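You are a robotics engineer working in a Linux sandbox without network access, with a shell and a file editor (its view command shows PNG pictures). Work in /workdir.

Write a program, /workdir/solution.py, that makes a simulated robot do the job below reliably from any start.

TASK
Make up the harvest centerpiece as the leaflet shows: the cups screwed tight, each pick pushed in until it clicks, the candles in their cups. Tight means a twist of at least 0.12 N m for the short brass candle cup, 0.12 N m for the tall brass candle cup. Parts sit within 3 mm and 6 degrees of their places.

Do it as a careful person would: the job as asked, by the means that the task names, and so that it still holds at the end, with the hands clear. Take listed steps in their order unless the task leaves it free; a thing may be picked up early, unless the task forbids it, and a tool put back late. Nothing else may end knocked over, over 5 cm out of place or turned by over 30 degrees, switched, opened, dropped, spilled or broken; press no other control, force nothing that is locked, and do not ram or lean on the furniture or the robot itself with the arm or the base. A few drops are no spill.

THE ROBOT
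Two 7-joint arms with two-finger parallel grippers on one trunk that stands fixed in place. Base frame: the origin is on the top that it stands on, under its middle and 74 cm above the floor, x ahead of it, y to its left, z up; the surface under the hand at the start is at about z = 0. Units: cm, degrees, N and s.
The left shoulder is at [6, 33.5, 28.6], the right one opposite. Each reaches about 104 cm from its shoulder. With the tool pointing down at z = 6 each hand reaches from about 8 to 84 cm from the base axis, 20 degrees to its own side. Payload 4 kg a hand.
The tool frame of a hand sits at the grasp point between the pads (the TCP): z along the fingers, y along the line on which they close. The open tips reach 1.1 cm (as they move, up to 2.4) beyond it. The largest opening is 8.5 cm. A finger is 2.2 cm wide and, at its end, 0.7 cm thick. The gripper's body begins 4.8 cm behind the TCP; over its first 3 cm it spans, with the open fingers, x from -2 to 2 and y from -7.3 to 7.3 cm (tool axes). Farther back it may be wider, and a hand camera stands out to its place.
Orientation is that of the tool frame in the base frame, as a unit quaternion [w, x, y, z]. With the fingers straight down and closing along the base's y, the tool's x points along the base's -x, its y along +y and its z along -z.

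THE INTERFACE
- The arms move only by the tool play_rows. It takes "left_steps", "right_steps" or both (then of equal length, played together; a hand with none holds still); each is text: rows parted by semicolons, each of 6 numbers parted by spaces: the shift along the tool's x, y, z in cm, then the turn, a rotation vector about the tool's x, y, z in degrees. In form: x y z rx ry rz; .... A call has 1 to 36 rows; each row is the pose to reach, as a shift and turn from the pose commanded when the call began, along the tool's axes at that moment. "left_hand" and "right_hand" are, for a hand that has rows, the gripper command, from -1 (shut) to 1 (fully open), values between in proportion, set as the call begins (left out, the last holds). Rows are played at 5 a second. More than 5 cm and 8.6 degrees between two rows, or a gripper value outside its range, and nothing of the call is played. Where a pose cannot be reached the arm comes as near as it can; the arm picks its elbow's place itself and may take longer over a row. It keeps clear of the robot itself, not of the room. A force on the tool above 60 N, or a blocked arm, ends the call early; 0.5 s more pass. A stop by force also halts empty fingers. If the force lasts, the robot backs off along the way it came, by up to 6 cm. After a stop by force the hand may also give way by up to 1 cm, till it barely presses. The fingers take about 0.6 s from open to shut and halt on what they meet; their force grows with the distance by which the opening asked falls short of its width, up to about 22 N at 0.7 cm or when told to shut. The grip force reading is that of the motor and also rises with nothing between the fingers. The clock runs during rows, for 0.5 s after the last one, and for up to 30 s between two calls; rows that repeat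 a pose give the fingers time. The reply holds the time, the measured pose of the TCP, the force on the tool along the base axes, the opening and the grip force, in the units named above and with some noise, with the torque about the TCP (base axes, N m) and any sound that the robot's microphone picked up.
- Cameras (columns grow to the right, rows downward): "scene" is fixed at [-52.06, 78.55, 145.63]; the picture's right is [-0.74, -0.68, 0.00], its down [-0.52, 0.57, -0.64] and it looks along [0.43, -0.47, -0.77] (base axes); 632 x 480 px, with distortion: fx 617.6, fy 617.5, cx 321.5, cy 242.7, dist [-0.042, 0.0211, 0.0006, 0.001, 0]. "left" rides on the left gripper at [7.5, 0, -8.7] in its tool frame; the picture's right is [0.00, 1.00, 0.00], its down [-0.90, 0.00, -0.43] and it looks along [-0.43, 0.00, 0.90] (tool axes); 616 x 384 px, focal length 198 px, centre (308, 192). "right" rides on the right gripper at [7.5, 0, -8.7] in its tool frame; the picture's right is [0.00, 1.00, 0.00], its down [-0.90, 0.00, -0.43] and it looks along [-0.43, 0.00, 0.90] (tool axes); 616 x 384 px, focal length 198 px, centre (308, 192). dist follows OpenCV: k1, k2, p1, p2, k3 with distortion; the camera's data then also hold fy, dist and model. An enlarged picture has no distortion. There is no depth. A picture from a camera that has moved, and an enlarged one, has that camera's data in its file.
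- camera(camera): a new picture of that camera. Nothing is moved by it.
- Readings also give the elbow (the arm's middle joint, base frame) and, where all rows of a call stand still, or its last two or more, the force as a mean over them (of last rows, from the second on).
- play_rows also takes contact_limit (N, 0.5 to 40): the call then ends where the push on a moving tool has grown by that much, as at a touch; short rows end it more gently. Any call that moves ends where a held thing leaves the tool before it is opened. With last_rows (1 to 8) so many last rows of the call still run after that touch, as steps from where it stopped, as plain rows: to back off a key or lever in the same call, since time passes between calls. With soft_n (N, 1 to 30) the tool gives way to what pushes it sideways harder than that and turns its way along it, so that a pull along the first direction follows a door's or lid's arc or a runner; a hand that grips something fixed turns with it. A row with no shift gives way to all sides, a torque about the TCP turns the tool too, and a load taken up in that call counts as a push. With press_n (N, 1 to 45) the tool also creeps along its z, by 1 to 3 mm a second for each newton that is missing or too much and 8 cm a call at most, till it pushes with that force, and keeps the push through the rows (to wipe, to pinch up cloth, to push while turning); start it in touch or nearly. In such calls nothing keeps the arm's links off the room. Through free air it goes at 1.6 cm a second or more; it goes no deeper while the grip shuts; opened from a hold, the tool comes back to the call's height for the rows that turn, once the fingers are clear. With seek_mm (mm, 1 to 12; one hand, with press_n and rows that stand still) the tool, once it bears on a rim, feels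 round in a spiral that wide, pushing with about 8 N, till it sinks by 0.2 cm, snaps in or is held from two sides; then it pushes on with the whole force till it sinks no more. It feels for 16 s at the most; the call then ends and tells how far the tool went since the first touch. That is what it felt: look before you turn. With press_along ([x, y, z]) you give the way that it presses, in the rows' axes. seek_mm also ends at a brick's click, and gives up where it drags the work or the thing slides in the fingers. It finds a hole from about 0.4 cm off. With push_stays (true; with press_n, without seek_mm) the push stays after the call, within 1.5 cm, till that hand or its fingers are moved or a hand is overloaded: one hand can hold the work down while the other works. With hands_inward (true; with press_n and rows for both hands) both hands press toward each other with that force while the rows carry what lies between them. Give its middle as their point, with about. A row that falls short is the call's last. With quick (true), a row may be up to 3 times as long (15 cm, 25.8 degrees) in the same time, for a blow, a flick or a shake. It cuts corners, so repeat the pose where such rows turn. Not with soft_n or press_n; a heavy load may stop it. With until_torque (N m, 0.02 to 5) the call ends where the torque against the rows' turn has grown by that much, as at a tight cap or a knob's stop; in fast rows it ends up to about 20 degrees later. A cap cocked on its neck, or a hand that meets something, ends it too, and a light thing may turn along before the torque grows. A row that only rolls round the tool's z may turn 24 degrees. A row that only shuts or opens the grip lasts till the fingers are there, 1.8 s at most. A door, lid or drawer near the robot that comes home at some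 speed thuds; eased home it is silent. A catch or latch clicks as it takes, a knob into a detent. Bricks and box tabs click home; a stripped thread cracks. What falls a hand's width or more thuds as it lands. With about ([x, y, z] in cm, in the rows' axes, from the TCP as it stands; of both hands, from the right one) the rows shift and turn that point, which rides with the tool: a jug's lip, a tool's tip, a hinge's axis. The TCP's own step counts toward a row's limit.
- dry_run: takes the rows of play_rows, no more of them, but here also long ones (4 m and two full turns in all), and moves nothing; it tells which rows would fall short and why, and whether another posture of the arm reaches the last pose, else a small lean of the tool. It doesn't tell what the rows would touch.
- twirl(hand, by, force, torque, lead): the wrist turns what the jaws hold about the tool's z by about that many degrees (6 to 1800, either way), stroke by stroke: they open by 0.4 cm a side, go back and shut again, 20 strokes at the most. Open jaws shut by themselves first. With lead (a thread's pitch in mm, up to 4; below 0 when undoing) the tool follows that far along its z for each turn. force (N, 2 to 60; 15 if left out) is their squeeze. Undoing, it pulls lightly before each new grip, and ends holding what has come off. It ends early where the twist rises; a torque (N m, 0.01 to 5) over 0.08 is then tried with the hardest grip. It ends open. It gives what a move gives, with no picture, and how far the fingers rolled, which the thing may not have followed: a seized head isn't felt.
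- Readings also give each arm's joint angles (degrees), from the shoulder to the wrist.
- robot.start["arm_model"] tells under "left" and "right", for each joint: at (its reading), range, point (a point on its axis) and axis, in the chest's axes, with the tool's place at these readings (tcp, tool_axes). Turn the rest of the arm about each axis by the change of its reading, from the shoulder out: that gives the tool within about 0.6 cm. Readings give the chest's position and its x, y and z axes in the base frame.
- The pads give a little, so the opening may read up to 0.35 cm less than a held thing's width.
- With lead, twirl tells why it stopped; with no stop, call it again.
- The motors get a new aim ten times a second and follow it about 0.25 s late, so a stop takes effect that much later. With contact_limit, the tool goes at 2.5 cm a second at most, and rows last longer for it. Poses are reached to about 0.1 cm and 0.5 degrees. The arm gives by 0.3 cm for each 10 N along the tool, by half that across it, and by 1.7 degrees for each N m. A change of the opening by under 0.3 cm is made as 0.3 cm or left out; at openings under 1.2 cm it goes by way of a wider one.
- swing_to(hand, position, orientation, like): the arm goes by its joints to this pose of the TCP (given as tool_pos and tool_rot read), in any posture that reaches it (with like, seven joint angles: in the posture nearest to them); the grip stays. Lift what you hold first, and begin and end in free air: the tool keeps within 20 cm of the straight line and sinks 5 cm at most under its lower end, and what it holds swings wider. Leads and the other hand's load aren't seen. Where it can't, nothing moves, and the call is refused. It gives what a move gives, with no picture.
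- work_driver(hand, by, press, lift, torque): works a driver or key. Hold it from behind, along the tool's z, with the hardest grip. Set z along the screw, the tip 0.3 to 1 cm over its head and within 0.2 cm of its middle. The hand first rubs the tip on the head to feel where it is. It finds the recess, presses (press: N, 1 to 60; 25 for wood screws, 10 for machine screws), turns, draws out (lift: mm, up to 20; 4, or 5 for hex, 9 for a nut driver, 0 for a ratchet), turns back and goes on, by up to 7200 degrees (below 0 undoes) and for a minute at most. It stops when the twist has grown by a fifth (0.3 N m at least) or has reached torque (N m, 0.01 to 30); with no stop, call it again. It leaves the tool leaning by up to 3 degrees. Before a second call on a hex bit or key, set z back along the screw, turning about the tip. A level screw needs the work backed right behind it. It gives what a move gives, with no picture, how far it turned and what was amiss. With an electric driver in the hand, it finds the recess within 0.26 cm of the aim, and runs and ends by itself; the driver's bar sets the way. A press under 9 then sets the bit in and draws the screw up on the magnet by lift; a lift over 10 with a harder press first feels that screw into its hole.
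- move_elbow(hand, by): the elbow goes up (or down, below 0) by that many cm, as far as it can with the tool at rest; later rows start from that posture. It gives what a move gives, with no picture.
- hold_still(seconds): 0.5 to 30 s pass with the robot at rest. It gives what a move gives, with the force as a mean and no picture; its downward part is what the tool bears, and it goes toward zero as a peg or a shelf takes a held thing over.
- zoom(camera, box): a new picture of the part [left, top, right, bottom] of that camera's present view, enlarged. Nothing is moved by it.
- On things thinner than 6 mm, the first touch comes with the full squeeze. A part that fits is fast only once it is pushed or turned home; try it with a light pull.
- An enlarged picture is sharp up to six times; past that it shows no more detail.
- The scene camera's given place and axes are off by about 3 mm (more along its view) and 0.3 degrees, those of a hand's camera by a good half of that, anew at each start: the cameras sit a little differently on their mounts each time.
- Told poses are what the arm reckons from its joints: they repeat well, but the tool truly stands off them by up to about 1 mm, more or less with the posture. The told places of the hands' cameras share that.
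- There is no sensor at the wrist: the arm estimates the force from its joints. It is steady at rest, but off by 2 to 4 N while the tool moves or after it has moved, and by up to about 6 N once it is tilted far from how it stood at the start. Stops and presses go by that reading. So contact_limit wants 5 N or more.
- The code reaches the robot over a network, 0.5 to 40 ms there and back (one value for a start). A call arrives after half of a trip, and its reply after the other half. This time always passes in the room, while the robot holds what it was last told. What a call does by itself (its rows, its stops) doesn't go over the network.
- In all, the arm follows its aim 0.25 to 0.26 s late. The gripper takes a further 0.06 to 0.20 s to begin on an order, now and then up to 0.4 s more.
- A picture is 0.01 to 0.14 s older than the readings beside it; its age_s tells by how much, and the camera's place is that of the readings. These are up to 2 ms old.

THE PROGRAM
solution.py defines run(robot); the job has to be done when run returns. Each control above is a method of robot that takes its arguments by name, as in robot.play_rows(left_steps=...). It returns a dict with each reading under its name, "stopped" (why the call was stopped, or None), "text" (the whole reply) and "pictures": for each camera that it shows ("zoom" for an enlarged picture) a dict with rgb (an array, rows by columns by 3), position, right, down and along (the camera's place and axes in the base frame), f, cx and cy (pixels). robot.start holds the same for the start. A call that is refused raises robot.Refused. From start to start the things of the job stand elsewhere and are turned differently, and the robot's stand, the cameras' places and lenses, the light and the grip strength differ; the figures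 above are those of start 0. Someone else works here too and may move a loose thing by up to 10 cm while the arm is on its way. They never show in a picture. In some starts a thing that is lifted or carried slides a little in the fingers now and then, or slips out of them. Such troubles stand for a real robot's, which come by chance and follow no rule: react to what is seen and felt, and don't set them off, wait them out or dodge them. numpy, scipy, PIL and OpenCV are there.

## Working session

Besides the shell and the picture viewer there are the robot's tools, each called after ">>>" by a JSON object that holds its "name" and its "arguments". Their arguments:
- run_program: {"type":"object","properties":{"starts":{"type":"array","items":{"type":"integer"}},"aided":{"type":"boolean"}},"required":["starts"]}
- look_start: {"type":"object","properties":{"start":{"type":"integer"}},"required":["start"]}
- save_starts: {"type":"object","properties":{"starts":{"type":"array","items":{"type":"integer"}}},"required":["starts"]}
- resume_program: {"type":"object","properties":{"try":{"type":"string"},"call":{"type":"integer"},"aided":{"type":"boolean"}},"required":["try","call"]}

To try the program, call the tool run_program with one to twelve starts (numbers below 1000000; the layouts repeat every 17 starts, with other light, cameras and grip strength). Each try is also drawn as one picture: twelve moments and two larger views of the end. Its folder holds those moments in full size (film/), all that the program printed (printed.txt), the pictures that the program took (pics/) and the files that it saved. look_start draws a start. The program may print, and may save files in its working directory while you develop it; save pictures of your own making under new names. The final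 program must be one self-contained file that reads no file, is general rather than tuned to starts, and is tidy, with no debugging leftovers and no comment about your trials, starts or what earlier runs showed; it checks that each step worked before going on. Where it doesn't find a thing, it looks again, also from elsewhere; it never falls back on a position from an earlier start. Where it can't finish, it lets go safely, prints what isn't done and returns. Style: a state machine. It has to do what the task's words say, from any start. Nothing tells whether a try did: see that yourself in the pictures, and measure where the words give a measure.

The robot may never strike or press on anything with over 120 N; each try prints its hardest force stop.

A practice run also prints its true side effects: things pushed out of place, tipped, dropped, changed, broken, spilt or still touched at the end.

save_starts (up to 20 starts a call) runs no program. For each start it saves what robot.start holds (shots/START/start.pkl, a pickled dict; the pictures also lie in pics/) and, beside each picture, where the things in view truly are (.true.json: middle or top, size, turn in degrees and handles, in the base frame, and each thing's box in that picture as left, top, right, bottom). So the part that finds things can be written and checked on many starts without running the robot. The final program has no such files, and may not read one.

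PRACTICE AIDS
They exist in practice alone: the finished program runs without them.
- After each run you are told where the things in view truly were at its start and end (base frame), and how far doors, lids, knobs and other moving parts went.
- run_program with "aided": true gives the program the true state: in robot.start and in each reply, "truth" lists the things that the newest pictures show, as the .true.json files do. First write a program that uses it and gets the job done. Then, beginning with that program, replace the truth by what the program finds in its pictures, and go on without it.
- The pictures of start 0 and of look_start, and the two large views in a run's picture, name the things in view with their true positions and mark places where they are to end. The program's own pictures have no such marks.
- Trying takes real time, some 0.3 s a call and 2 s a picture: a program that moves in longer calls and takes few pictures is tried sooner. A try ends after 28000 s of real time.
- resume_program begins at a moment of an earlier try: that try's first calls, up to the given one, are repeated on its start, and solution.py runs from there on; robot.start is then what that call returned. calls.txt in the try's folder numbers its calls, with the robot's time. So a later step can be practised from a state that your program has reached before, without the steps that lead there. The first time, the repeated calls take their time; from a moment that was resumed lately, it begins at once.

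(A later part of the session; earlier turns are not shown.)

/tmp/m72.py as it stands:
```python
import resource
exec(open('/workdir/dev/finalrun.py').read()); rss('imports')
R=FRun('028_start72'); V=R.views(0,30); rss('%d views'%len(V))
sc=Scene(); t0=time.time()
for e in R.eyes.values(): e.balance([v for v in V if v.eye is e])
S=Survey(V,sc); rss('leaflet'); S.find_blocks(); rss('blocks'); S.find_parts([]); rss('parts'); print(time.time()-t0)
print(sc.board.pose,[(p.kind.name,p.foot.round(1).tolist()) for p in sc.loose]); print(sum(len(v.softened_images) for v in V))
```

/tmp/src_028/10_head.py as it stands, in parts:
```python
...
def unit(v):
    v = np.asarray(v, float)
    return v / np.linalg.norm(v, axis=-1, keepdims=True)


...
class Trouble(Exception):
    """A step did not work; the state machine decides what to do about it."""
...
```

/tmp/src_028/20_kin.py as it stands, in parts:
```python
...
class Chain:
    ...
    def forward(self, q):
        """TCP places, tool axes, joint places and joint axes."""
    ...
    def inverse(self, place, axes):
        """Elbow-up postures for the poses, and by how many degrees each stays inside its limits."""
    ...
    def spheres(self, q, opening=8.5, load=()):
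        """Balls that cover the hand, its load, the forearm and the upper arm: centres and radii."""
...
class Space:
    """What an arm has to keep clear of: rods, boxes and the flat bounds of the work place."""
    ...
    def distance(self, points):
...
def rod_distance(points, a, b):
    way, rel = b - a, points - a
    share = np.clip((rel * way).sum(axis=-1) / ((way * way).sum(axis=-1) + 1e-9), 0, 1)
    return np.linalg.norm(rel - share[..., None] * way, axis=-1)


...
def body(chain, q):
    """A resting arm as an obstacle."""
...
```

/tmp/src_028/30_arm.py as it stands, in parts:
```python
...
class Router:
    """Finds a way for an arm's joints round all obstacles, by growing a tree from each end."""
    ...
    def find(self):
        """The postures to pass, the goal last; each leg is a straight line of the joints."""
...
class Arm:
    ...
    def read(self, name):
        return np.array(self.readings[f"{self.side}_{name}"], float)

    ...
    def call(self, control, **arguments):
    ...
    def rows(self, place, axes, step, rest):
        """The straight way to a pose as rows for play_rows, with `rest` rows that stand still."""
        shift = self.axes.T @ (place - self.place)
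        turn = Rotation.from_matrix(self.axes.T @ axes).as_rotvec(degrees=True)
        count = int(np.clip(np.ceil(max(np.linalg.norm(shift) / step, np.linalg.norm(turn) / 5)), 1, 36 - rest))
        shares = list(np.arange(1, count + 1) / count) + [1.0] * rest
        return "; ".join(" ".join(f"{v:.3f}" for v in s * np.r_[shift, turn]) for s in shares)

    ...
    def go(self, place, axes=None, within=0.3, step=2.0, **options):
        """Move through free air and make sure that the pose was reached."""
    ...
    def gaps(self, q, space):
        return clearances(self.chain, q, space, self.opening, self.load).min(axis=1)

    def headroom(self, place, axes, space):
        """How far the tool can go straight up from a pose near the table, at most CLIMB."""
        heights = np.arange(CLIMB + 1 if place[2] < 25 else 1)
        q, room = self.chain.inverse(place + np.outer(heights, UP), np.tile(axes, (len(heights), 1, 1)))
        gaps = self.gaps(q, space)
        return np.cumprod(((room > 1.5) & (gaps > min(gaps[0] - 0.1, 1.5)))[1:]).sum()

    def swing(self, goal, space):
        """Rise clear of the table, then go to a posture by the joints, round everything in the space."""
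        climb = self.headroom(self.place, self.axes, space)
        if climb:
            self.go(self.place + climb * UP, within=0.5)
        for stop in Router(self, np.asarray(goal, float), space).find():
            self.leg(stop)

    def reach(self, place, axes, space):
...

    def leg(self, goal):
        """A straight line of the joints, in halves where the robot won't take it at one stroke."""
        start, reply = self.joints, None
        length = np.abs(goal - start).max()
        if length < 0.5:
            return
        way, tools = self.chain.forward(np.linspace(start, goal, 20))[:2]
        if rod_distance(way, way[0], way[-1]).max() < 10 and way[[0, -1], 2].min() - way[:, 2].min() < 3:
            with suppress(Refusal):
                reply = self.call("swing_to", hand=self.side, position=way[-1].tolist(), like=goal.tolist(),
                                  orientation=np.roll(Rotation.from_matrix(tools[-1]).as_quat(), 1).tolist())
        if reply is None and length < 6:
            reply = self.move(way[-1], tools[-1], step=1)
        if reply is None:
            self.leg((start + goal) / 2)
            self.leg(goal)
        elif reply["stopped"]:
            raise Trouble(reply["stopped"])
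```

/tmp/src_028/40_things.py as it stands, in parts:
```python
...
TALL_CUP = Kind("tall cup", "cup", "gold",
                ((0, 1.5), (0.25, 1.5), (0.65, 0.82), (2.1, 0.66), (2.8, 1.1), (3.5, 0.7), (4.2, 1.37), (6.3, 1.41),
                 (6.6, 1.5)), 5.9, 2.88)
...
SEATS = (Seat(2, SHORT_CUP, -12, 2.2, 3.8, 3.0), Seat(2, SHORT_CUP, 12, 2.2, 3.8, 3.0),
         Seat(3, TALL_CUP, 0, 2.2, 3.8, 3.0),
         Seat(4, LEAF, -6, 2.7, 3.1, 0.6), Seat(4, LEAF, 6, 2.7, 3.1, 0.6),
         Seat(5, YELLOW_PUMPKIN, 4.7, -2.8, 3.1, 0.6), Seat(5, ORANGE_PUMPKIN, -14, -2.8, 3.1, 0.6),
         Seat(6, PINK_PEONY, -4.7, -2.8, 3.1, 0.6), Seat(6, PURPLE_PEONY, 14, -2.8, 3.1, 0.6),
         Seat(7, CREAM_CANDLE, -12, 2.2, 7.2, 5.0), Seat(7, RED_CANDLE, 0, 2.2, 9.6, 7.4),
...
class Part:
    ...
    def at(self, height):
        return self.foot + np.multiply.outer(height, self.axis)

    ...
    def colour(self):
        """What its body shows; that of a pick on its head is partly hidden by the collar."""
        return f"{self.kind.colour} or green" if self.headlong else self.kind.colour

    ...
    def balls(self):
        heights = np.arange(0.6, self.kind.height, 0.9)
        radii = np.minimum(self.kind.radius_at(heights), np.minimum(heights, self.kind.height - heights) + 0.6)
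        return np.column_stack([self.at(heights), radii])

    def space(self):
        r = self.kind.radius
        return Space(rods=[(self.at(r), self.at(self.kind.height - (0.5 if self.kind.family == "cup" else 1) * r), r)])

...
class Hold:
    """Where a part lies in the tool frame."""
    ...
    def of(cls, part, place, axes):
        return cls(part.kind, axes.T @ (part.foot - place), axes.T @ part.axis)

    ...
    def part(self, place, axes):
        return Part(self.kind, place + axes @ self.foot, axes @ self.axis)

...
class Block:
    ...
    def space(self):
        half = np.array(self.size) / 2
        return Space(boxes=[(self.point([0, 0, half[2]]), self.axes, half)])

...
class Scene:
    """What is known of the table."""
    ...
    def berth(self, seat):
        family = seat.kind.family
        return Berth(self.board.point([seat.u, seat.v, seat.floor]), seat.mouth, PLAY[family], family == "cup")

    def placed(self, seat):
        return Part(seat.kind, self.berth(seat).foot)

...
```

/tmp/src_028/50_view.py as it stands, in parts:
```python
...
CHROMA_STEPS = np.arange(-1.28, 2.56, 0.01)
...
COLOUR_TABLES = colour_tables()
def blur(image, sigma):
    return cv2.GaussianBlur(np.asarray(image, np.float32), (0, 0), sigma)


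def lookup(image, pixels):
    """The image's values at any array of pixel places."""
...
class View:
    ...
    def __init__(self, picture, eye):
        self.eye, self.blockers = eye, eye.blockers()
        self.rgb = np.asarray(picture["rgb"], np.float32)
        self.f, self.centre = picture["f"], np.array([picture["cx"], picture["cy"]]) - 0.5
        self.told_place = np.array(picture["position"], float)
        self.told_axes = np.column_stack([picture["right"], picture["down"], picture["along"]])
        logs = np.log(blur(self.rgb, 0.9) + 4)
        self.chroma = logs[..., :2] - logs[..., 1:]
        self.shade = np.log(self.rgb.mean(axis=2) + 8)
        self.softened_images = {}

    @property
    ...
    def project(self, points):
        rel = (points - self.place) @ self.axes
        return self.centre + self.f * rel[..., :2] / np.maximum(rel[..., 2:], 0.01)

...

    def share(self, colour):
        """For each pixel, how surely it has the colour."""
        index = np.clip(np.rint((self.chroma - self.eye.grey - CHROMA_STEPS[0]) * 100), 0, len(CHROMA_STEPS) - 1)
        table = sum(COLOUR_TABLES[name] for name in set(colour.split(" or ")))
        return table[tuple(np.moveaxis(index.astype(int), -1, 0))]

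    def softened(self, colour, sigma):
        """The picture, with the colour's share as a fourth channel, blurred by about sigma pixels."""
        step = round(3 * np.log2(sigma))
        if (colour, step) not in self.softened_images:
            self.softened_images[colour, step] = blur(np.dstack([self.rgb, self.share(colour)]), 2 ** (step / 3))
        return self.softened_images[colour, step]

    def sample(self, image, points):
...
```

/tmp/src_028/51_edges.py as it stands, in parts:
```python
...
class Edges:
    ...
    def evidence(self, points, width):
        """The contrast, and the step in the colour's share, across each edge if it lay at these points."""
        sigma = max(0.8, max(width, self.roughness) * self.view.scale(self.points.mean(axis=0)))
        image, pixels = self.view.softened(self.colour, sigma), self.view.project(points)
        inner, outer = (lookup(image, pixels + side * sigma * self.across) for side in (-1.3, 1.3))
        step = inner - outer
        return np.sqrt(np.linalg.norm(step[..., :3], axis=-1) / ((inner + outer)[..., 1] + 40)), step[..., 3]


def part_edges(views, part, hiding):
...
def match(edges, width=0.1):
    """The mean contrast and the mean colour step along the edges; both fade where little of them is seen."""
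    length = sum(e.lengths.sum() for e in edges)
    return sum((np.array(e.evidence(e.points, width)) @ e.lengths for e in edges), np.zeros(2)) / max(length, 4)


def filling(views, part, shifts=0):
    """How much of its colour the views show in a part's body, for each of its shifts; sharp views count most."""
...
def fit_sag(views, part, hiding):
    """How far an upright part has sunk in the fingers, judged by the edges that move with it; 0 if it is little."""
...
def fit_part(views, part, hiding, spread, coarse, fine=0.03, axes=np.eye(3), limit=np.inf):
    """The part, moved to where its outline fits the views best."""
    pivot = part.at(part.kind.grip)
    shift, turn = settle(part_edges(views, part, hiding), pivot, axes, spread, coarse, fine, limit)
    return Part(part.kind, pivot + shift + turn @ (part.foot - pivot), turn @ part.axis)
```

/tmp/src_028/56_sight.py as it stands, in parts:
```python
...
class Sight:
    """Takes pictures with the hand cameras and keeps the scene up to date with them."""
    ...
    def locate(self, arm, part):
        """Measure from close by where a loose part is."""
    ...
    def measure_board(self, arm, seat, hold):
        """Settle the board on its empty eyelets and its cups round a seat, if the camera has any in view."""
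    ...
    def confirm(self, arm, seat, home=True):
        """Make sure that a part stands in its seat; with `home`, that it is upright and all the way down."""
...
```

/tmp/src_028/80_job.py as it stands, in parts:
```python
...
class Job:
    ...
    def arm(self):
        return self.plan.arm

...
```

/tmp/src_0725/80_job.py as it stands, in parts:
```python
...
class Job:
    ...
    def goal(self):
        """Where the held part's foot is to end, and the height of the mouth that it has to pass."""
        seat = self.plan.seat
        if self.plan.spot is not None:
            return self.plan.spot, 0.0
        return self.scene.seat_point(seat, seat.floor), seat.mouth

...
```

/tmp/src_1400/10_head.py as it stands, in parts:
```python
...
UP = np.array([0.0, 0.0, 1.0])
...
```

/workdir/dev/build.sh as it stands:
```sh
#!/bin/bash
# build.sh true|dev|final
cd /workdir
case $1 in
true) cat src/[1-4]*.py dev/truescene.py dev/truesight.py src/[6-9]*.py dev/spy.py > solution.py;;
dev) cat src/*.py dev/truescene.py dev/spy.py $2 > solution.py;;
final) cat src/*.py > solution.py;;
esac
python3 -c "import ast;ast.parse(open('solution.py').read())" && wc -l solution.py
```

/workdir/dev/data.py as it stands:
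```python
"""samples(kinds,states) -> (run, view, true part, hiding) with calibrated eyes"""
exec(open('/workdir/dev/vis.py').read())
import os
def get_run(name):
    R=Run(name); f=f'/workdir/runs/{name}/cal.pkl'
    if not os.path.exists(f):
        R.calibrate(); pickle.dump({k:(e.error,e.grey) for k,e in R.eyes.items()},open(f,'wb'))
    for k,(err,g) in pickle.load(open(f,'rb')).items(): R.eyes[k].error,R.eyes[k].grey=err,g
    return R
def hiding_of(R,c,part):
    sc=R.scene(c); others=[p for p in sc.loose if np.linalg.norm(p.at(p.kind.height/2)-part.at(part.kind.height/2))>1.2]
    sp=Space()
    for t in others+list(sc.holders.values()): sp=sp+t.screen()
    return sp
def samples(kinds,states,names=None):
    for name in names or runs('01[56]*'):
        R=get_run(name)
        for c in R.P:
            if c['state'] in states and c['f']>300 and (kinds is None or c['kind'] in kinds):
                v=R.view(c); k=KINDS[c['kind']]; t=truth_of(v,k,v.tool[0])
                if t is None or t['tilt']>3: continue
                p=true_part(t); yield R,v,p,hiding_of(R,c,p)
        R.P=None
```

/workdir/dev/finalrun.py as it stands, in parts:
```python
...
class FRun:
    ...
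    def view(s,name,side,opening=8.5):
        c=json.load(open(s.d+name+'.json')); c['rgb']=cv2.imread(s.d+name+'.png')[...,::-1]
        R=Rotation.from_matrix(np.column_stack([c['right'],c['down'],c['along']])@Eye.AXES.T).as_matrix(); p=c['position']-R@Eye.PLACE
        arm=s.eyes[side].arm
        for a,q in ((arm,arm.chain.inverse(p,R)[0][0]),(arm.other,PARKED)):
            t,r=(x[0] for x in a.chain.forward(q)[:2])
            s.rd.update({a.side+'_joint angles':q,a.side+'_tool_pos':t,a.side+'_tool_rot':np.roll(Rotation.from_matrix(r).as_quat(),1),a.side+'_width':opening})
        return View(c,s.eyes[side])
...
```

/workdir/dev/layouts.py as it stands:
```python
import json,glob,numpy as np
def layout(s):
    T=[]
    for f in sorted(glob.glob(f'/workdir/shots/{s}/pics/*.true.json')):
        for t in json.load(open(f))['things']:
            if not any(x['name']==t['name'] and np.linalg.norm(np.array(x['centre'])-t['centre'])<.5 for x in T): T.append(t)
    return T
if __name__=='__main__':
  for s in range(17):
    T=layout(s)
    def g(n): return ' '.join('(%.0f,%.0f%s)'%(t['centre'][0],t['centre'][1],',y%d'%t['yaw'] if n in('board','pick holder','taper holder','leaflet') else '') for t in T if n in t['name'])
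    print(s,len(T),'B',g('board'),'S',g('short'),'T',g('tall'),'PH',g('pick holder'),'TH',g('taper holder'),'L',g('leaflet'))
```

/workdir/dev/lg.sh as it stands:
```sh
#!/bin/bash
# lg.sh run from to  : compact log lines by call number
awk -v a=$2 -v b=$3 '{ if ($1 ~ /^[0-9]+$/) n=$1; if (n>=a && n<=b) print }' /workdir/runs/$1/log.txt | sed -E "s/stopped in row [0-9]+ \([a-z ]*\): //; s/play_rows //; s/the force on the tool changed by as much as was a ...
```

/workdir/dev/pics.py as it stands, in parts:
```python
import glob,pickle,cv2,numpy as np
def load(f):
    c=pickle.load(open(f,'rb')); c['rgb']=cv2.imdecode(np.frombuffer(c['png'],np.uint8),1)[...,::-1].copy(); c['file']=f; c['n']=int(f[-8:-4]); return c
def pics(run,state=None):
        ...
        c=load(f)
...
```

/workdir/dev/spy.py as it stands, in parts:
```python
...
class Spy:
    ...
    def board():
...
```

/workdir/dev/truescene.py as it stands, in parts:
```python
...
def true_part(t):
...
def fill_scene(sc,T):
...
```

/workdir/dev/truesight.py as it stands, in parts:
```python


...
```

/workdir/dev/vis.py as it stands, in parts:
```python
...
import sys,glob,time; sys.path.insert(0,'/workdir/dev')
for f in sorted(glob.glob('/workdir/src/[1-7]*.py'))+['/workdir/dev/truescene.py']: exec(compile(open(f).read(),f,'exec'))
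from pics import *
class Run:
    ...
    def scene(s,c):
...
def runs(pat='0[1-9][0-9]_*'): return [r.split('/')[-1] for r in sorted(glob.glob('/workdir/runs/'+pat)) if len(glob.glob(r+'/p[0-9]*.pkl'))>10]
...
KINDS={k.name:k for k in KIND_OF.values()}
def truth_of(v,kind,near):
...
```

```bash
cd /workdir; cat > /tmp/m78.py <<'E'
exec(open('/workdir/dev/finalrun.py').read()); exec(open('/workdir/dev/layouts.py').read().split("if __name__")[0])
np.set_printoptions(precision=1,suppress=True,linewidth=160)
R=FRun('028_start78'); v=R.view('174_zoom','left',2.88); arm=R.eyes['left'].arm; q0=arm.joints; p0,A0=arm.place,arm.axes
R.rd.update(pickle.load(open('/workdir/runs/030_start78/rd.pkl','rb')))
sc=Scene(); fill_scene(sc,layout(78)); sc.loose=[p for p in sc.loose if p.kind.family!='cup']
other=body(arm.other.chain,arm.other.joints); space=sc.space()+other; space.bounds[2]=((0,1,0),-55.8)
hold=Hold.of(Part(TALL_CUP,p0-5.9*UP),p0,A0); arm.load=[tuple(b) for b in Part(hold.kind,hold.foot,hold.axis).balls()]
def show(tag,q):
    C,r=arm.chain.spheres(q,2.88,arm.load); g=other.distance(C)[0]-r; k=np.argsort(g)[:4]; t,T=(a[0] for a in arm.chain.forward(q)[:2])
    print(tag,t,'gap to other',[(round(g[i],2),((C[0,i]-t)@T).round(1).tolist(),r[i]) for i in k],'all %.2f'%arm.gaps(q,space)[0])
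show('stuck',arm.joints); show('lifted',q0)
for d in ([2,0,0],[2,4,0],[0,-2,0],[0,0,3],[0,0,6],[0,0,-2],[0,2,0],[0,6,0]): show(str(d),arm.chain.inverse(arm.place+d,arm.axes)[0][0])
for dz in (-4.7,0,3,5,7): show('at start, dz %s'%dz,arm.chain.inverse(p0+dz*UP,A0)[0][0])
print('headroom',arm.headroom(p0,A0,space))
E
OMP_NUM_THREADS=1 timeout 500 python3 /tmp/m78.py; grep -h "would meet\|short by" runs/*/log.txt | head -5 | cut -c1-200; grep -c REFUSED runs/0{20,23,26}_*/log.txt | tr '\n' ' '
```

```text
stuck [ 14.1 -36.4  15.6] gap to other [(np.float64(-0.05), [-0.5, -2.0, 1.8], np.float64(0.7)), (np.float64(0.27), [-0.0, -3.4, -2.8], np.float64(1.4)), (np.float64(0.28), [-0.5, -2.0, 0.7], np.float64(0.7)), (np.float64(0.36), [-1.0, -2.2, -2.1], np.float64(1.0))] all -0.05
lifted [ 14.8 -40.8  10.6] gap to other [(np.float64(1.22), [-0.0, -5.8, -7.9], np.float64(1.6)), (np.float64(1.25), [-0.0, -4.8, -5.2], np.float64(1.5)), (np.float64(1.92), [0.0, -3.4, -2.8], np.float64(1.4)), (np.float64(2.85), [-1.0, -2.2, -2.1], np.float64(1.0))] all 1.22
[2, 0, 0] [ 16.1 -36.4  15.5] gap to other [(np.float64(1.88), [-0.5, -2.0, 1.8], np.float64(0.7)), (np.float64(2.04), [-4.6, 0.0, -9.0], np.float64(1.7)), (np.float64(2.21), [-4.6, 0.0, -11.0], np.float64(1.7)), (np.float64(2.22), [-0.5, -2.0, 0.7], np.float64(0.7))] all 1.88
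[2, 4, 0] [ 16.1 -32.4  15.5] gap to other [(np.float64(0.94), [-4.6, -0.0, -9.0], np.float64(1.7)), (np.float64(1.19), [-4.6, 0.0, -11.0], np.float64(1.7)), (np.float64(1.9), [-0.5, -2.0, 1.8], np.float64(0.7)), (np.float64(2.28), [-0.5, -2.0, 0.7], np.float64(0.7))] all 0.94
[0, -2, 0] [ 14.1 -38.4  15.5] gap to other [(np.float64(0.37), [-0.0, -4.8, -5.2], np.float64(1.5)), (np.float64(0.57), [-0.0, -3.4, -2.8], np.float64(1.4)), (np.float64(0.7), [-0.0, -5.8, -7.9], np.float64(1.6)), (np.float64(0.81), [-0.5, -2.0, 1.8], np.float64(0.7))] all 0.37
[0, 0, 3] [ 14.1 -36.4  18.5] gap to other [(np.float64(-0.13), [-0.0, -5.8, -7.9], np.float64(1.6)), (np.float64(-0.12), [-4.6, -0.0, -9.0], np.float64(1.7)), (np.float64(-0.05), [-0.5, -2.0, 1.8], np.float64(0.7)), (np.float64(0.27), [-0.0, -3.4, -2.8], np.float64(1.4))] all -0.13
[0, 0, 6] [ 14.1 -36.4  21.5] gap to other [(np.float64(-0.78), [-0.0, -4.8, -5.2], np.float64(1.5)), (np.float64(-0.33), [0.0, -5.8, -7.9], np.float64(1.6)), (np.float64(-0.11), [0.0, -3.4, -2.8], np.float64(1.4)), (np.float64(-0.05), [-0.5, -2.0, 1.8], np.float64(0.7))] all -0.78
[0, 0, -2] [ 14.1 -36.4  13.5] gap to other [(np.float64(-0.05), [-0.5, -2.0, 1.8], np.float64(0.7)), (np.float64(0.27), [-0.0, -3.4, -2.8], np.float64(1.4)), (np.float64(0.28), [-0.5, -2.0, 0.7], np.float64(0.7)), (np.float64(0.36), [-1.0, -2.2, -2.1], np.float64(1.0))] all -0.05
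[0, 2, 0] [ 14.1 -34.4  15.5] gap to other [(np.float64(-0.47), [-4.6, -0.0, -9.0], np.float64(1.7)), (np.float64(-0.38), [-4.6, 0.0, -11.0], np.float64(1.7)), (np.float64(-0.36), [-0.5, -2.0, 1.8], np.float64(0.7)), (np.float64(0.02), [-0.5, -2.0, 0.7], np.float64(0.7))] all -0.47
[0, 6, 0] [ 14.1 -30.4  15.5] gap to other [(np.float64(-0.88), [-4.6, -0.0, -9.0], np.float64(1.7)), (np.float64(-0.72), [-4.6, -0.0, -11.0], np.float64(1.7)), (np.float64(0.86), [-0.5, -2.0, 1.8], np.float64(0.7)), (np.float64(1.21), [-0.5, -2.0, 0.7], np.float64(0.7))] all -0.88
at start, dz -4.7 [ 14.8 -40.8   5.9] gap to other [(np.float64(1.22), [-0.0, -5.8, -7.9], np.float64(1.6)), (np.float64(1.25), [-0.0, -4.8, -5.2], np.float64(1.5)), (np.float64(1.92), [-0.0, -3.4, -2.8], np.float64(1.4)), (np.float64(2.85), [-1.0, -2.2, -2.1], np.float64(1.0))] all -0.28
at start, dz 0 [ 14.8 -40.8  10.6] gap to other [(np.float64(1.22), [-0.0, -5.8, -7.9], np.float64(1.6)), (np.float64(1.25), [-0.0, -4.8, -5.2], np.float64(1.5)), (np.float64(1.92), [0.0, -3.4, -2.8], np.float64(1.4)), (np.float64(2.85), [-1.0, -2.2, -2.1], np.float64(1.0))] all 1.22
at start, dz 3 [ 14.8 -40.8  13.6] gap to other [(np.float64(1.22), [-0.0, -5.8, -7.9], np.float64(1.6)), (np.float64(1.25), [-0.0, -4.8, -5.2], np.float64(1.5)), (np.float64(1.92), [-0.0, -3.4, -2.8], np.float64(1.4)), (np.float64(2.85), [-1.0, -2.2, -2.1], np.float64(1.0))] all 1.22
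at start, dz 5 [ 14.8 -40.8  15.6] gap to other [(np.float64(1.22), [-0.0, -5.8, -7.9], np.float64(1.6)), (np.float64(1.25), [-0.0, -4.8, -5.2], np.float64(1.5)), (np.float64(1.92), [-0.0, -3.4, -2.8], np.float64(1.4)), (np.float64(2.85), [-1.0, -2.2, -2.1], np.float64(1.0))] all 1.22
at start, dz 7 [ 14.8 -40.8  17.6] gap to other [(np.float64(0.54), [-0.0, -5.8, -7.9], np.float64(1.6)), (np.float64(1.25), [-0.0, -4.8, -5.2], np.float64(1.5)), (np.float64(1.92), [-0.0, -3.4, -2.8], np.float64(1.4)), (np.float64(2.44), [0.0, -2.4, -7.0], np.float64(2.1))] all 0.54
headroom 5
left hand out of reach, approached as far as the arm can: row 1 (row 1: the arm would meet the robot's body; short by 0.7 cm and 1.0 degrees)
[0, 2, 0] left hand would fall short: row 1, 2, 3, 4 (row 1: the arm would meet the robot's body; short by 0.5 cm and 0.0 degrees; no clear posture reaches the last pose from here)
[0, 6, 0] left hand would fall short: row 1, 2, 3, 4, 5, 6, 7, 8, 9, 10, 11, 12 (row 1: the arm would meet the robot's body; short by 0.5 cm and 0.0 degrees; another posture of the arm reaches the las
[-1, 2, 0] left hand would fall short: row 1, 2, 3, 4, 5 (row 1: the arm would meet the robot's body; short by 0.5 cm and 0.0 degrees; no clear posture reaches the last pose from here)
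[-2, 0, 0] left hand would fall short: row 1, 2, 3, 4 (row 1: the arm would meet the robot's body; short by 0.5 cm and 0.0 degrees; no clear posture reaches the last pose from here)
runs/020_start35/log.txt:0 runs/020_start36/log.txt:0 runs/020_start37/log.txt:0 runs/020_start39/log.txt:6 runs/020_start40/log.txt:0 runs/020_start41/log.txt:0 runs/020_start47/log.txt:0 runs/020_start48/log.txt:1 runs/020_start50/log.txt:9 runs/023_start61/log.txt:6 runs/023_start62/log.txt:0 runs/023_start63/log.txt:0 runs/023_start64/log.txt:0 runs/023_start65/log.txt:0 runs/023_start66/log.txt:2 runs/026_start67/log.txt:5 runs/026_start68/log.txt:0 runs/026_start69/log.txt:0 runs/026_start70/log.txt:3 
```

```bash
cd /workdir; cat > /tmp/e1.py <<'E'
def sub(f,a,b):
    p=f'/workdir/src/{f}'; s=open(p).read(); assert s.count(a)==1,(f,a,s.count(a)); open(p,'w').write(s.replace(a,b))
sub('30_arm.py','''        for stop in Router(self, np.asarray(goal, float), space).find():
            self.leg(stop)
''','''        stops = [self.joints, *Router(self, np.asarray(goal, float), space).find()]
        for start, stop in zip(stops, stops[1:]):
            self.leg(start, stop, space)
''')
s=open('/workdir/src/30_arm.py').read(); old=s[s.index('    def leg(self, goal):'):]
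sub('30_arm.py',old,'''    def stroke(self, start, goal, space):
        """Swing to the goal if that keeps to the planned line from the start, and tell whether the robot did it."""
        planned, line = np.linspace(start, goal, 20), np.linspace(self.joints, goal, 20)
        way, tools = self.chain.forward(line)[:2]
        if rod_distance(way, way[0], way[-1]).max() > 10 or way[[0, -1], 2].min() - way[:, 2].min() > 3:
            return False
        if (self.gaps(line, space) < np.minimum(self.gaps(planned, space), 1.5) - 0.4)[1:].any():
            return False
        try:
            reply = self.call("swing_to", hand=self.side, position=way[-1].tolist(), like=goal.tolist(),
                              orientation=np.roll(Rotation.from_matrix(tools[-1]).as_quat(), 1).tolist())
        except Refusal:
            return False
        if reply["stopped"]:
            raise Trouble(reply["stopped"])
        return True

    def leg(self, start, goal, space):
        """A straight line of the joints, in halves where it can't be done at one stroke, and in the end by rows."""
        length = np.abs(goal - start).max()
        if length < 0.5 or self.stroke(start, goal, space):
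            return
        if length < 6:
            place, axes = (a[0] for a in self.chain.forward(goal)[:2])
            self.go(place, axes, within=0.6, step=1)
        else:
            self.leg(start, (start + goal) / 2, space)
            self.leg((start + goal) / 2, goal, space)
''')
sub('50_view.py','''        self.softened_images = {}
''','')
sub('50_view.py','''    def share(self, colour):
        """For each pixel, how surely it has the colour."""
        index = np.clip(np.rint((self.chroma - self.eye.grey - CHROMA_STEPS[0]) * 100), 0, len(CHROMA_STEPS) - 1)
        table = sum(COLOUR_TABLES[name] for name in set(colour.split(" or ")))
        return table[tuple(np.moveaxis(index.astype(int), -1, 0))]

    def softened(self, colour, sigma):
        """The picture, with the colour's share as a fourth channel, blurred by about sigma pixels."""
        step = round(3 * np.log2(sigma))
        if (colour, step) not in self.softened_images:
            self.softened_images[colour, step] = blur(np.dstack([self.rgb, self.share(colour)]), 2 ** (step / 3))
        return self.softened_images[colour, step]
''','''    def share(self, colour, window=np.s_[:]):
        """For each pixel, how surely it has the colour."""
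        steps = np.rint((self.chroma[window] - self.eye.grey - CHROMA_STEPS[0]) * 100).astype(int)
        index = tuple(np.moveaxis(np.clip(steps, 0, len(CHROMA_STEPS) - 1), -1, 0))
        return sum(COLOUR_TABLES[name][index] for name in set(colour.split(" or ")))

    def softened(self, colour, sigma, pixels):
        """Red, green, blue and the colour's share at the pixels, blurred by sigma pixels."""
        inside = np.clip(pixels.reshape(-1, 2), 0, np.array(self.shade.shape[::-1]) - 1)
        low = np.maximum(inside.min(axis=0) - 3 * sigma, 0).astype(int)
        high = (inside.max(axis=0) + 3 * sigma).astype(int) + 1
        window = np.s_[low[1]:high[1], low[0]:high[0]]
        return lookup(blur(np.dstack([self.rgb[window], self.share(colour, window)]), sigma), pixels - low)
''')
sub('51_edges.py','''        image, pixels = self.view.softened(self.colour, sigma), self.view.project(points)
        inner, outer = (lookup(image, pixels + side * sigma * self.across) for side in (-1.3, 1.3))
''','''        pixels, aside = self.view.project(points), 1.3 * sigma * self.across
        inner, outer = self.view.softened(self.colour, sigma, np.array([pixels - aside, pixels + aside]))
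''')
E
python3 /tmp/e1.py; sed -i 's/; print(sum(len(v.softened_images) for v in V))//' /tmp/m72.py; OMP_NUM_THREADS=1 timeout 500 python3 /tmp/m72.py; grep -n "softened\|\.leg(" dev/*.py | cut -c1-120; head -c 1500 dev/evalheld3.py; echo; head -c 1200 dev/evalfallen.py
```

```text
imports peak MB 115 now 111
12 views peak MB 174 now 174
leaflet peak MB 185 now 180
blocks peak MB 195 now 179
parts peak MB 198 now 178
15.715970277786255
[ 23.          19.5        -78.57142857] [('orange pumpkin', [24.9, 45.6, 0.4]), ('yellow pumpkin', [25.8, 52.3, 0.4]), ('purple peony', [18.2, 46.5, 0.4]), ('pink peony', [18.9, 53.3, 0.4]), ('leaf pick', [31.6, 44.7, 0.4]), ('leaf pick', [32.6, 51.5, 0.4]), ('red candle', [26.0, -20.2, 0.0]), ('short cup', [4.5, -11.2, 0.0]), ('cream candle', [21.2, -9.9, 0.0]), ('short cup', [10.1, -2.2, 0.0]), ('tall cup', [8.3, -18.3, 0.0]), ('cream candle', [23.7, -14.8, 0.0])]
"""evalheld3.py run... : centre error (tool x,z) of held parts before / after fit / after sag+fit"""
exec(open('/workdir/dev/replay.py').read())
for name in sys.argv[2:]:
    R=get_run(name)
    for c in R.P:
        if not c['state'].endswith('held.view_of') or not c['hold']: continue
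        v=R.view(c); k=KINDS[c['hold'][0]]; hold=Hold(k,*c['hold'][1:]); mine=hold.part(*v.tool); t=truth_of(v,k,v.tool[0])
        if t is None or (abs(hold.lean)<40)==(sys.argv[1]=='steep'): continue
        across=unit(np.cross(v.tool[1][:,1],mine.axis)); axes=np.column_stack([across,np.cross(mine.axis,across),mine.axis])
        err=lambda p:((p.at(k.height/2)-t['centre'])@axes)[[0,2]].round(2).tolist()
        d=sys.argv[1]=='steep'; f=lambda p:fit_part([v],p,Space(),(.2*d,0,.2,0,2*d,0),.15,axes=axes); sag=fit_sag([v],mine,Space())
        print(name[-2:],c['n'],k.name[:6],'lean %d'%hold.lean,'tilt %d/%d'%(t['tilt'],angle_between(mine.axis,UP)),err(mine),err(f(mine)),'sag %.1f'%sag,err(f(Part(k,mine.foot-sag*UP,mine.axis))) if abs(sag)>.01 else '',flush=True)
    R.P=None

"""evalfallen.py run:call ... : lying guesses for all pick kinds in that survey"""
exec(open('/workdir/dev/replay.py').read())
for arg in sys.argv[1:]:
    name,ks=arg.split(':'); R=get_run(name); SS=[s for s in surveys(R) if s[-1]['n'] in eval(f'[{ks}]')]; R.P=None
    for P in SS:
        V=[R.view(c) for c in P]; c=P[-1]; true=Scene(); true.seated=[SEATS[i] for i in c['seated'] or []]; true.board=R.scene(c).board
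        fill_scene(true,c['all']); sc=Scene(); sc.seated=list(true.seated); sc.leaflet=true.leaflet; sc.board=true.board
        for e in R.eyes.values(): e.calibrated=True
        S=Survey(V,sc); S.find_blocks(); sc.loose=[p for p in true.loose if any(t['tilt']<5 and np.linalg.norm(p.at(p.kind.height/2)-t['centre'])<.5 for t in c['all'] if kind_of(t))]
        F=[t for t in c['all'] if kind_of(t) and t['tilt']>20]
        def err(p): return min([np.linalg.norm(p.at(p.kind.height/2)-t['centre']) for t in F if kind_of(t) is p.kind]+[99])
        t0=time.time(); out=[]
        for kind in {s.kind for s in SEATS if s.kind.outline in(PUMPKIN,PEONY)}|{kind_of(t) for t in F}:
            for s,p in S.lying(kind):
                if (s>0.5 and sc.has_room_for(p)) or err(p)<3: 
```

```bash
cd /workdir; sed -i "s#glob.glob('/workdir/src/\[1-7\]\*.py')#glob.glob(__import__('os').environ.get('SRC','/workdir/src')+'/[1-7]*.py')#" dev/vis.py; grep -n "SRC" dev/vis.py | cut -c1-100; cat > dev/regress.py <<'E'
"""SRC=dir regress.py pattern : errors of all close-up fits against truth"""
exec(open('/workdir/dev/data.py').read())
cv2.setNumThreads(1); res={}; n=0; T={}
def add(k,*v): res.setdefault(k,[]).append(v)
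for name in runs(sys.argv[1]):
    R=get_run(name)
    for c in R.P:
        st=c['state']; n+=1; rng=np.random.default_rng(n); t0=time.process_time()
        if st=='approach.locate.view_of' and c['kind']:
            v=R.view(c); k=KINDS[c['kind']]; t=truth_of(v,k,v.tool[0])
            if t is None or t['tilt']>3: continue
            p=true_part(t); h=hiding_of(R,c,p)
            if np.linalg.norm((p.foot-v.tool[0])[:2])>4: continue
            q=fit_part([v],Part(k,p.foot+np.r_[rng.normal(size=2)*.4,0]),h,(.6,.6,0,0,0,0),.25,limit=2.5 if k.family=='candle' else np.inf)
            key='locate'; add((key,k.family),np.linalg.norm(q.foot-p.foot),match(part_edges([v],q,h))[1])
        elif st.endswith('held.view_of') and c['hold']:
            v=R.view(c); k=KINDS[c['hold'][0]]; mine=Hold(k,*c['hold'][1:]).part(*v.tool); t=truth_of(v,k,v.tool[0])
            if t is None or t['tilt']>5 or not mine.upright: continue
            across=unit(np.cross(v.tool[1][:,1],mine.axis)); axes=np.column_stack([across,np.cross(mine.axis,across),mine.axis])
            mine.foot=mine.foot+(rng.uniform(.8,2) if n%3==0 else 0)*UP
            mine.foot=mine.foot-fit_sag([v],mine,Space())*UP; q=fit_part([v],mine,Space(),(0,0,.2,0,0,0),.15,axes=axes)
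            key='held'; add((key,k.family),abs(q.at(k.height/2)[2]-t['centre'][2]),filling([v],q))
        elif st=='check.confirm.view_of':
            v=R.view(c); seat=SEATS[c['seat']]; k=seat.kind; sc=R.scene(c); p=sc.placed(seat); h=hiding_of(R,c,p); t=truth_of(v,k,p.middle)
            if t is None or np.linalg.norm(t['centre']-p.at(k.height/2))>.3: continue
            q=fit_part([v],p,h,(.06,.06,.3,1,1,0),.15); key='confirm'; add((key,k.family),abs(q.foot[2]-p.foot[2]),match(part_edges([v],q,h))[1])
        elif st=='aim.measure_board':
            v=R.view(c); seat=SEATS[c['seat']]; sc=R.scene(c); sc.seated=[SEATS[i] for i in c['seated']]; sc.loose=[]
            true=sc.berth(seat).foot; sc.board.pose=sc.board.pose+np.r_[rng.normal(size=2)*.15,0]; arm=v.eye.arm
            S=Sight.__new__(Sight); S.scene=sc; S.eyes={arm:type('E',(),{'look_at':lambda s,*a:v})()}
            try: S.measure_board(arm,seat,Hold(KINDS[c['hold'][0]],*c['hold'][1:])); ok=1
            except Trouble: ok=0
            key='board'; add((key,seat.kind.family),np.linalg.norm(sc.berth(seat).foot-true),ok)
        else: continue
        T.setdefault(key,[]).append(time.process_time()-t0)
    R.P=None
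for k in sorted(res): e=np.array(res[k]); print('%-8s%-7s'%k,'n %3d rms %.3f max %.2f  check min %.2f mean %.2f'%(len(e),np.sqrt((e[:,0]**2).mean()),e[:,0].max(),e[:,1].min(),e[:,1].mean()))
print({k:round(float(np.mean(v)),2) for k,v in T.items()})
E
(SRC=/tmp/src_028 OMP_NUM_THREADS=1 timeout 570 python3 dev/regress.py '026_*' > /tmp/o1.txt 2>&1 &  OMP_NUM_THREADS=1 timeout 570 python3 dev/regress.py '026_*' > /tmp/o2.txt 2>&1; wait); echo OLD; tail -15 /tmp/o1.txt; echo NEW; tail -15 /tmp/o2.txt
```

```text
3:for f in sorted(glob.glob(__import__('os').environ.get('SRC','/workdir/src')+'/[1-7]*.py'))+['/wor
OLD
board   candle  n  15 rms 0.158 max 0.31  check min 1.00 mean 1.00
board   cup     n  13 rms 0.131 max 0.23  check min 1.00 mean 1.00
board   pick    n  24 rms 0.116 max 0.19  check min 1.00 mean 1.00
confirm candle  n  12 rms 0.187 max 0.34  check min 0.54 mean 0.64
confirm cup     n  12 rms 0.170 max 0.25  check min 0.40 mean 0.49
confirm pick    n  24 rms 0.087 max 0.25  check min 0.34 mean 0.47
held    candle  n  28 rms 0.172 max 0.32  check min 0.72 mean 0.89
held    cup     n  38 rms 0.054 max 0.18  check min 0.59 mean 0.86
held    pick    n  47 rms 0.128 max 0.26  check min 0.59 mean 0.95
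locate  candle  n  15 rms 0.132 max 0.21  check min 0.46 mean 0.61
locate  cup     n  21 rms 0.083 max 0.15  check min 0.41 mean 0.52
locate  pick    n  26 rms 0.139 max 0.34  check min 0.46 mean 0.57
{'locate': 0.1, 'held': 0.19, 'board': 0.19, 'confirm': 0.15}
NEW
board   candle  n  15 rms 0.158 max 0.31  check min 1.00 mean 1.00
board   cup     n  13 rms 0.130 max 0.23  check min 1.00 mean 1.00
board   pick    n  24 rms 0.117 max 0.19  check min 1.00 mean 1.00
confirm candle  n  12 rms 0.187 max 0.33  check min 0.56 mean 0.65
confirm cup     n  12 rms 0.167 max 0.25  check min 0.39 mean 0.48
confirm pick    n  24 rms 0.086 max 0.26  check min 0.34 mean 0.47
held    candle  n  28 rms 0.172 max 0.32  check min 0.72 mean 0.89
held    cup     n  38 rms 0.055 max 0.18  check min 0.59 mean 0.86
held    pick    n  47 rms 0.122 max 0.25  check min 0.59 mean 0.95
locate  candle  n  15 rms 0.133 max 0.21  check min 0.47 mean 0.63
locate  cup     n  21 rms 0.084 max 0.15  check min 0.39 mean 0.52
locate  pick    n  26 rms 0.139 max 0.34  check min 0.46 mean 0.56
{'locate': 0.08, 'held': 0.21, 'board': 0.17, 'confirm': 0.13}
```

```bash
cd /workdir; dev/lg.sh 026_start69 154 165 220; grep -h "left the tool" runs/0*/printed.txt | grep -v MEDDLE | sort | uniq -c; for r in runs/0*/log.txt; do grep -H "held thing left" $r | grep -v TROUBLE | cut -c1-170; done
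```

```text
154 527.4 approach.reach swing_to left  p [35.46,3.14,47.44] w 4.92 F [-3.6,1.1,-0.1] q [36,3,-9,75,0,84,1]  
155 530.4 approach.reach swing_to left  p [5.65,-10.65,25.37] w 4.92 F [1.0,1.0,0.5] q [89,20,-1,92,0,68,15]  
156 531.8 approach.reach swing_to left  p [1.17,-16.24,17.59] w 4.92 F [0.2,2.0,0.1] q [94,32,-3,88,2,60,13]  
157 535.3 approach.reach left {contact_limit: 15} p [1.26,-16.19,10.59] w 4.92 F [-1.2,1.9,1.8] q [94,38,-2,93,2,50,13]  
158 None approach.locate.view_of zoom left 
VIS locate tall cup ([0.04,-0.01,0.0],0,0.0)  [[0.51,0.55]] t=0.2
159 536.4 grasp left  p [1.55,-16.3,10.62] w 4.92 F [-0.3,1.0,-0.2] q [94,38,-2,93,2,50,13]  
160 539.1 grasp left {contact_limit: 12} p [1.48,-16.23,5.87] w 4.92 F [-0.2,-1.0,0.5] q [93,42,-2,96,2,42,13]  
161 540.0 grasp left  p [1.5,-16.25,5.91] w 4.92 F [-1.6,-0.9,0.0] q [93,42,-3,95,2,43,13]  
162 541.9 grasp left {left_hand: -1.0} p [1.53,-16.29,5.94] w 2.88 F [-1.8,-1.8,0.7] q [93,42,-3,95,2,43,13]  
163 543.5 lift left  p [1.56,-16.29,10.65] w 0.0 F [-0.2,-0.4,0.0] q [93,38,-3,93,2,50,13] the held thing left the tool; the commanded pose is now the measured one HELD d=[-0.09,-0.05,4.61] tilt 1/0
TROUBLE the held thing left the tool; the commanded pose is now the measured one
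164 545.2 recover left  p [1.55,-16.25,15.7] w 0.0 F [-0.8,-1.4,-1.6] q [92,33,-4,90,2,57,13]  
165 546.7 survey left  p [1.55,-16.33,22.71] w 0.0 F [-0.8,0.3,-2.2] q [92,29,-5,83,2,68,13]  
      2 stopped (right hand): the held thing left the tool; the commanded pose is now the measured one
      1 stopped in row 5 (right hand): the held thing left the tool; the commanded pose is now the measured one
      5 stopped in row 6 (left hand): the held thing left the tool; the commanded pose is now the measured one
      2 stopped in row 6 (right hand): the held thing left the tool; the commanded pose is now the measured one
runs/023_start62/log.txt:239 731.5 lift play_rows right  p [16.24, -5.92, 10.54] w 0.0 F [0.4, 0.4, 0.0] q [69, 18, 0, 132, 1, 30, 40] stopped in row 6 (right hand): the 
runs/023_start65/log.txt:943 2414.7 carry.reach swing_to right  p [18.39, 10.32, 17.88] w 0.0 F [-1.7, -0.1, 0.7] q [55, 23, -6, 110, -28, 43, 88] heard: thud | stopped (
runs/023_start65/log.txt:986 2523.6 carry.reach swing_to right  p [15.02, 10.22, 18.37] w 0.0 F [1.0, -0.1, -0.7] q [74, 23, 1, 102, -9, 51, 44] heard: thud | stopped (ri
runs/026_start69/log.txt:163 543.5 lift play_rows left  p [1.56, -16.29, 10.65] w 0.0 F [-0.2, -0.4, 0.0] q [93, 38, -3, 93, 2, 50, 13] stopped in row 6 (left hand): the 
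```

```bash
cd /workdir; export OMP_NUM_THREADS=1; (timeout 570 python3 dev/fake.py 0 1 2 3 4 5 6 7 8 2>&1 | paste - - - > /tmp/o1.txt) & (timeout 570 python3 dev/fake.py 9 10 11 12 13 14 15 16 2>&1 | paste - - - > /tmp/o2.txt); wait; cat /tmp/o1.txt /tmp/o2.txt
```

```text
start 0 the centerpiece is done	calls 317 cpu 12 troubles 0	  sim time 882
start 1 the centerpiece is done	calls 387 cpu 17 troubles 0	  sim time 987
start 2 the centerpiece is done	calls 348 cpu 13 troubles 0	  sim time 923
start 3 the centerpiece is done	calls 347 cpu 14 troubles 0	  sim time 942
start 4 the centerpiece is done	calls 370 cpu 16 troubles 0	  sim time 971
start 5 the centerpiece is done	calls 366 cpu 12 troubles 0	  sim time 967
start 6 the centerpiece is done	calls 365 cpu 12 troubles 0	  sim time 946
start 7 the centerpiece is done	calls 366 cpu 13 troubles 0	  sim time 947
start 8 the centerpiece is done	calls 330 cpu 10 troubles 0	  sim time 895
start 9 the centerpiece is done	calls 345 cpu 12 troubles 0	  sim time 919
start 10 the centerpiece is done	calls 362 cpu 13 troubles 0	  sim time 943
start 11 the centerpiece is done	calls 364 cpu 18 troubles 0	  sim time 958
start 12 the centerpiece is done	calls 360 cpu 14 troubles 0	  sim time 940
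start 13 the centerpiece is done	calls 390 cpu 20 troubles 0	  sim time 994
start 14 the centerpiece is done	calls 363 cpu 13 troubles 0	  sim time 955
start 15 the centerpiece is done	calls 357 cpu 12 troubles 0	  sim time 930
start 16 the centerpiece is done	calls 343 cpu 12 troubles 0	  sim time 947
```

```bash
cd /workdir; cp -r src /tmp/src_0430; dev/build.sh dev
```

```text
2083 solution.py
```

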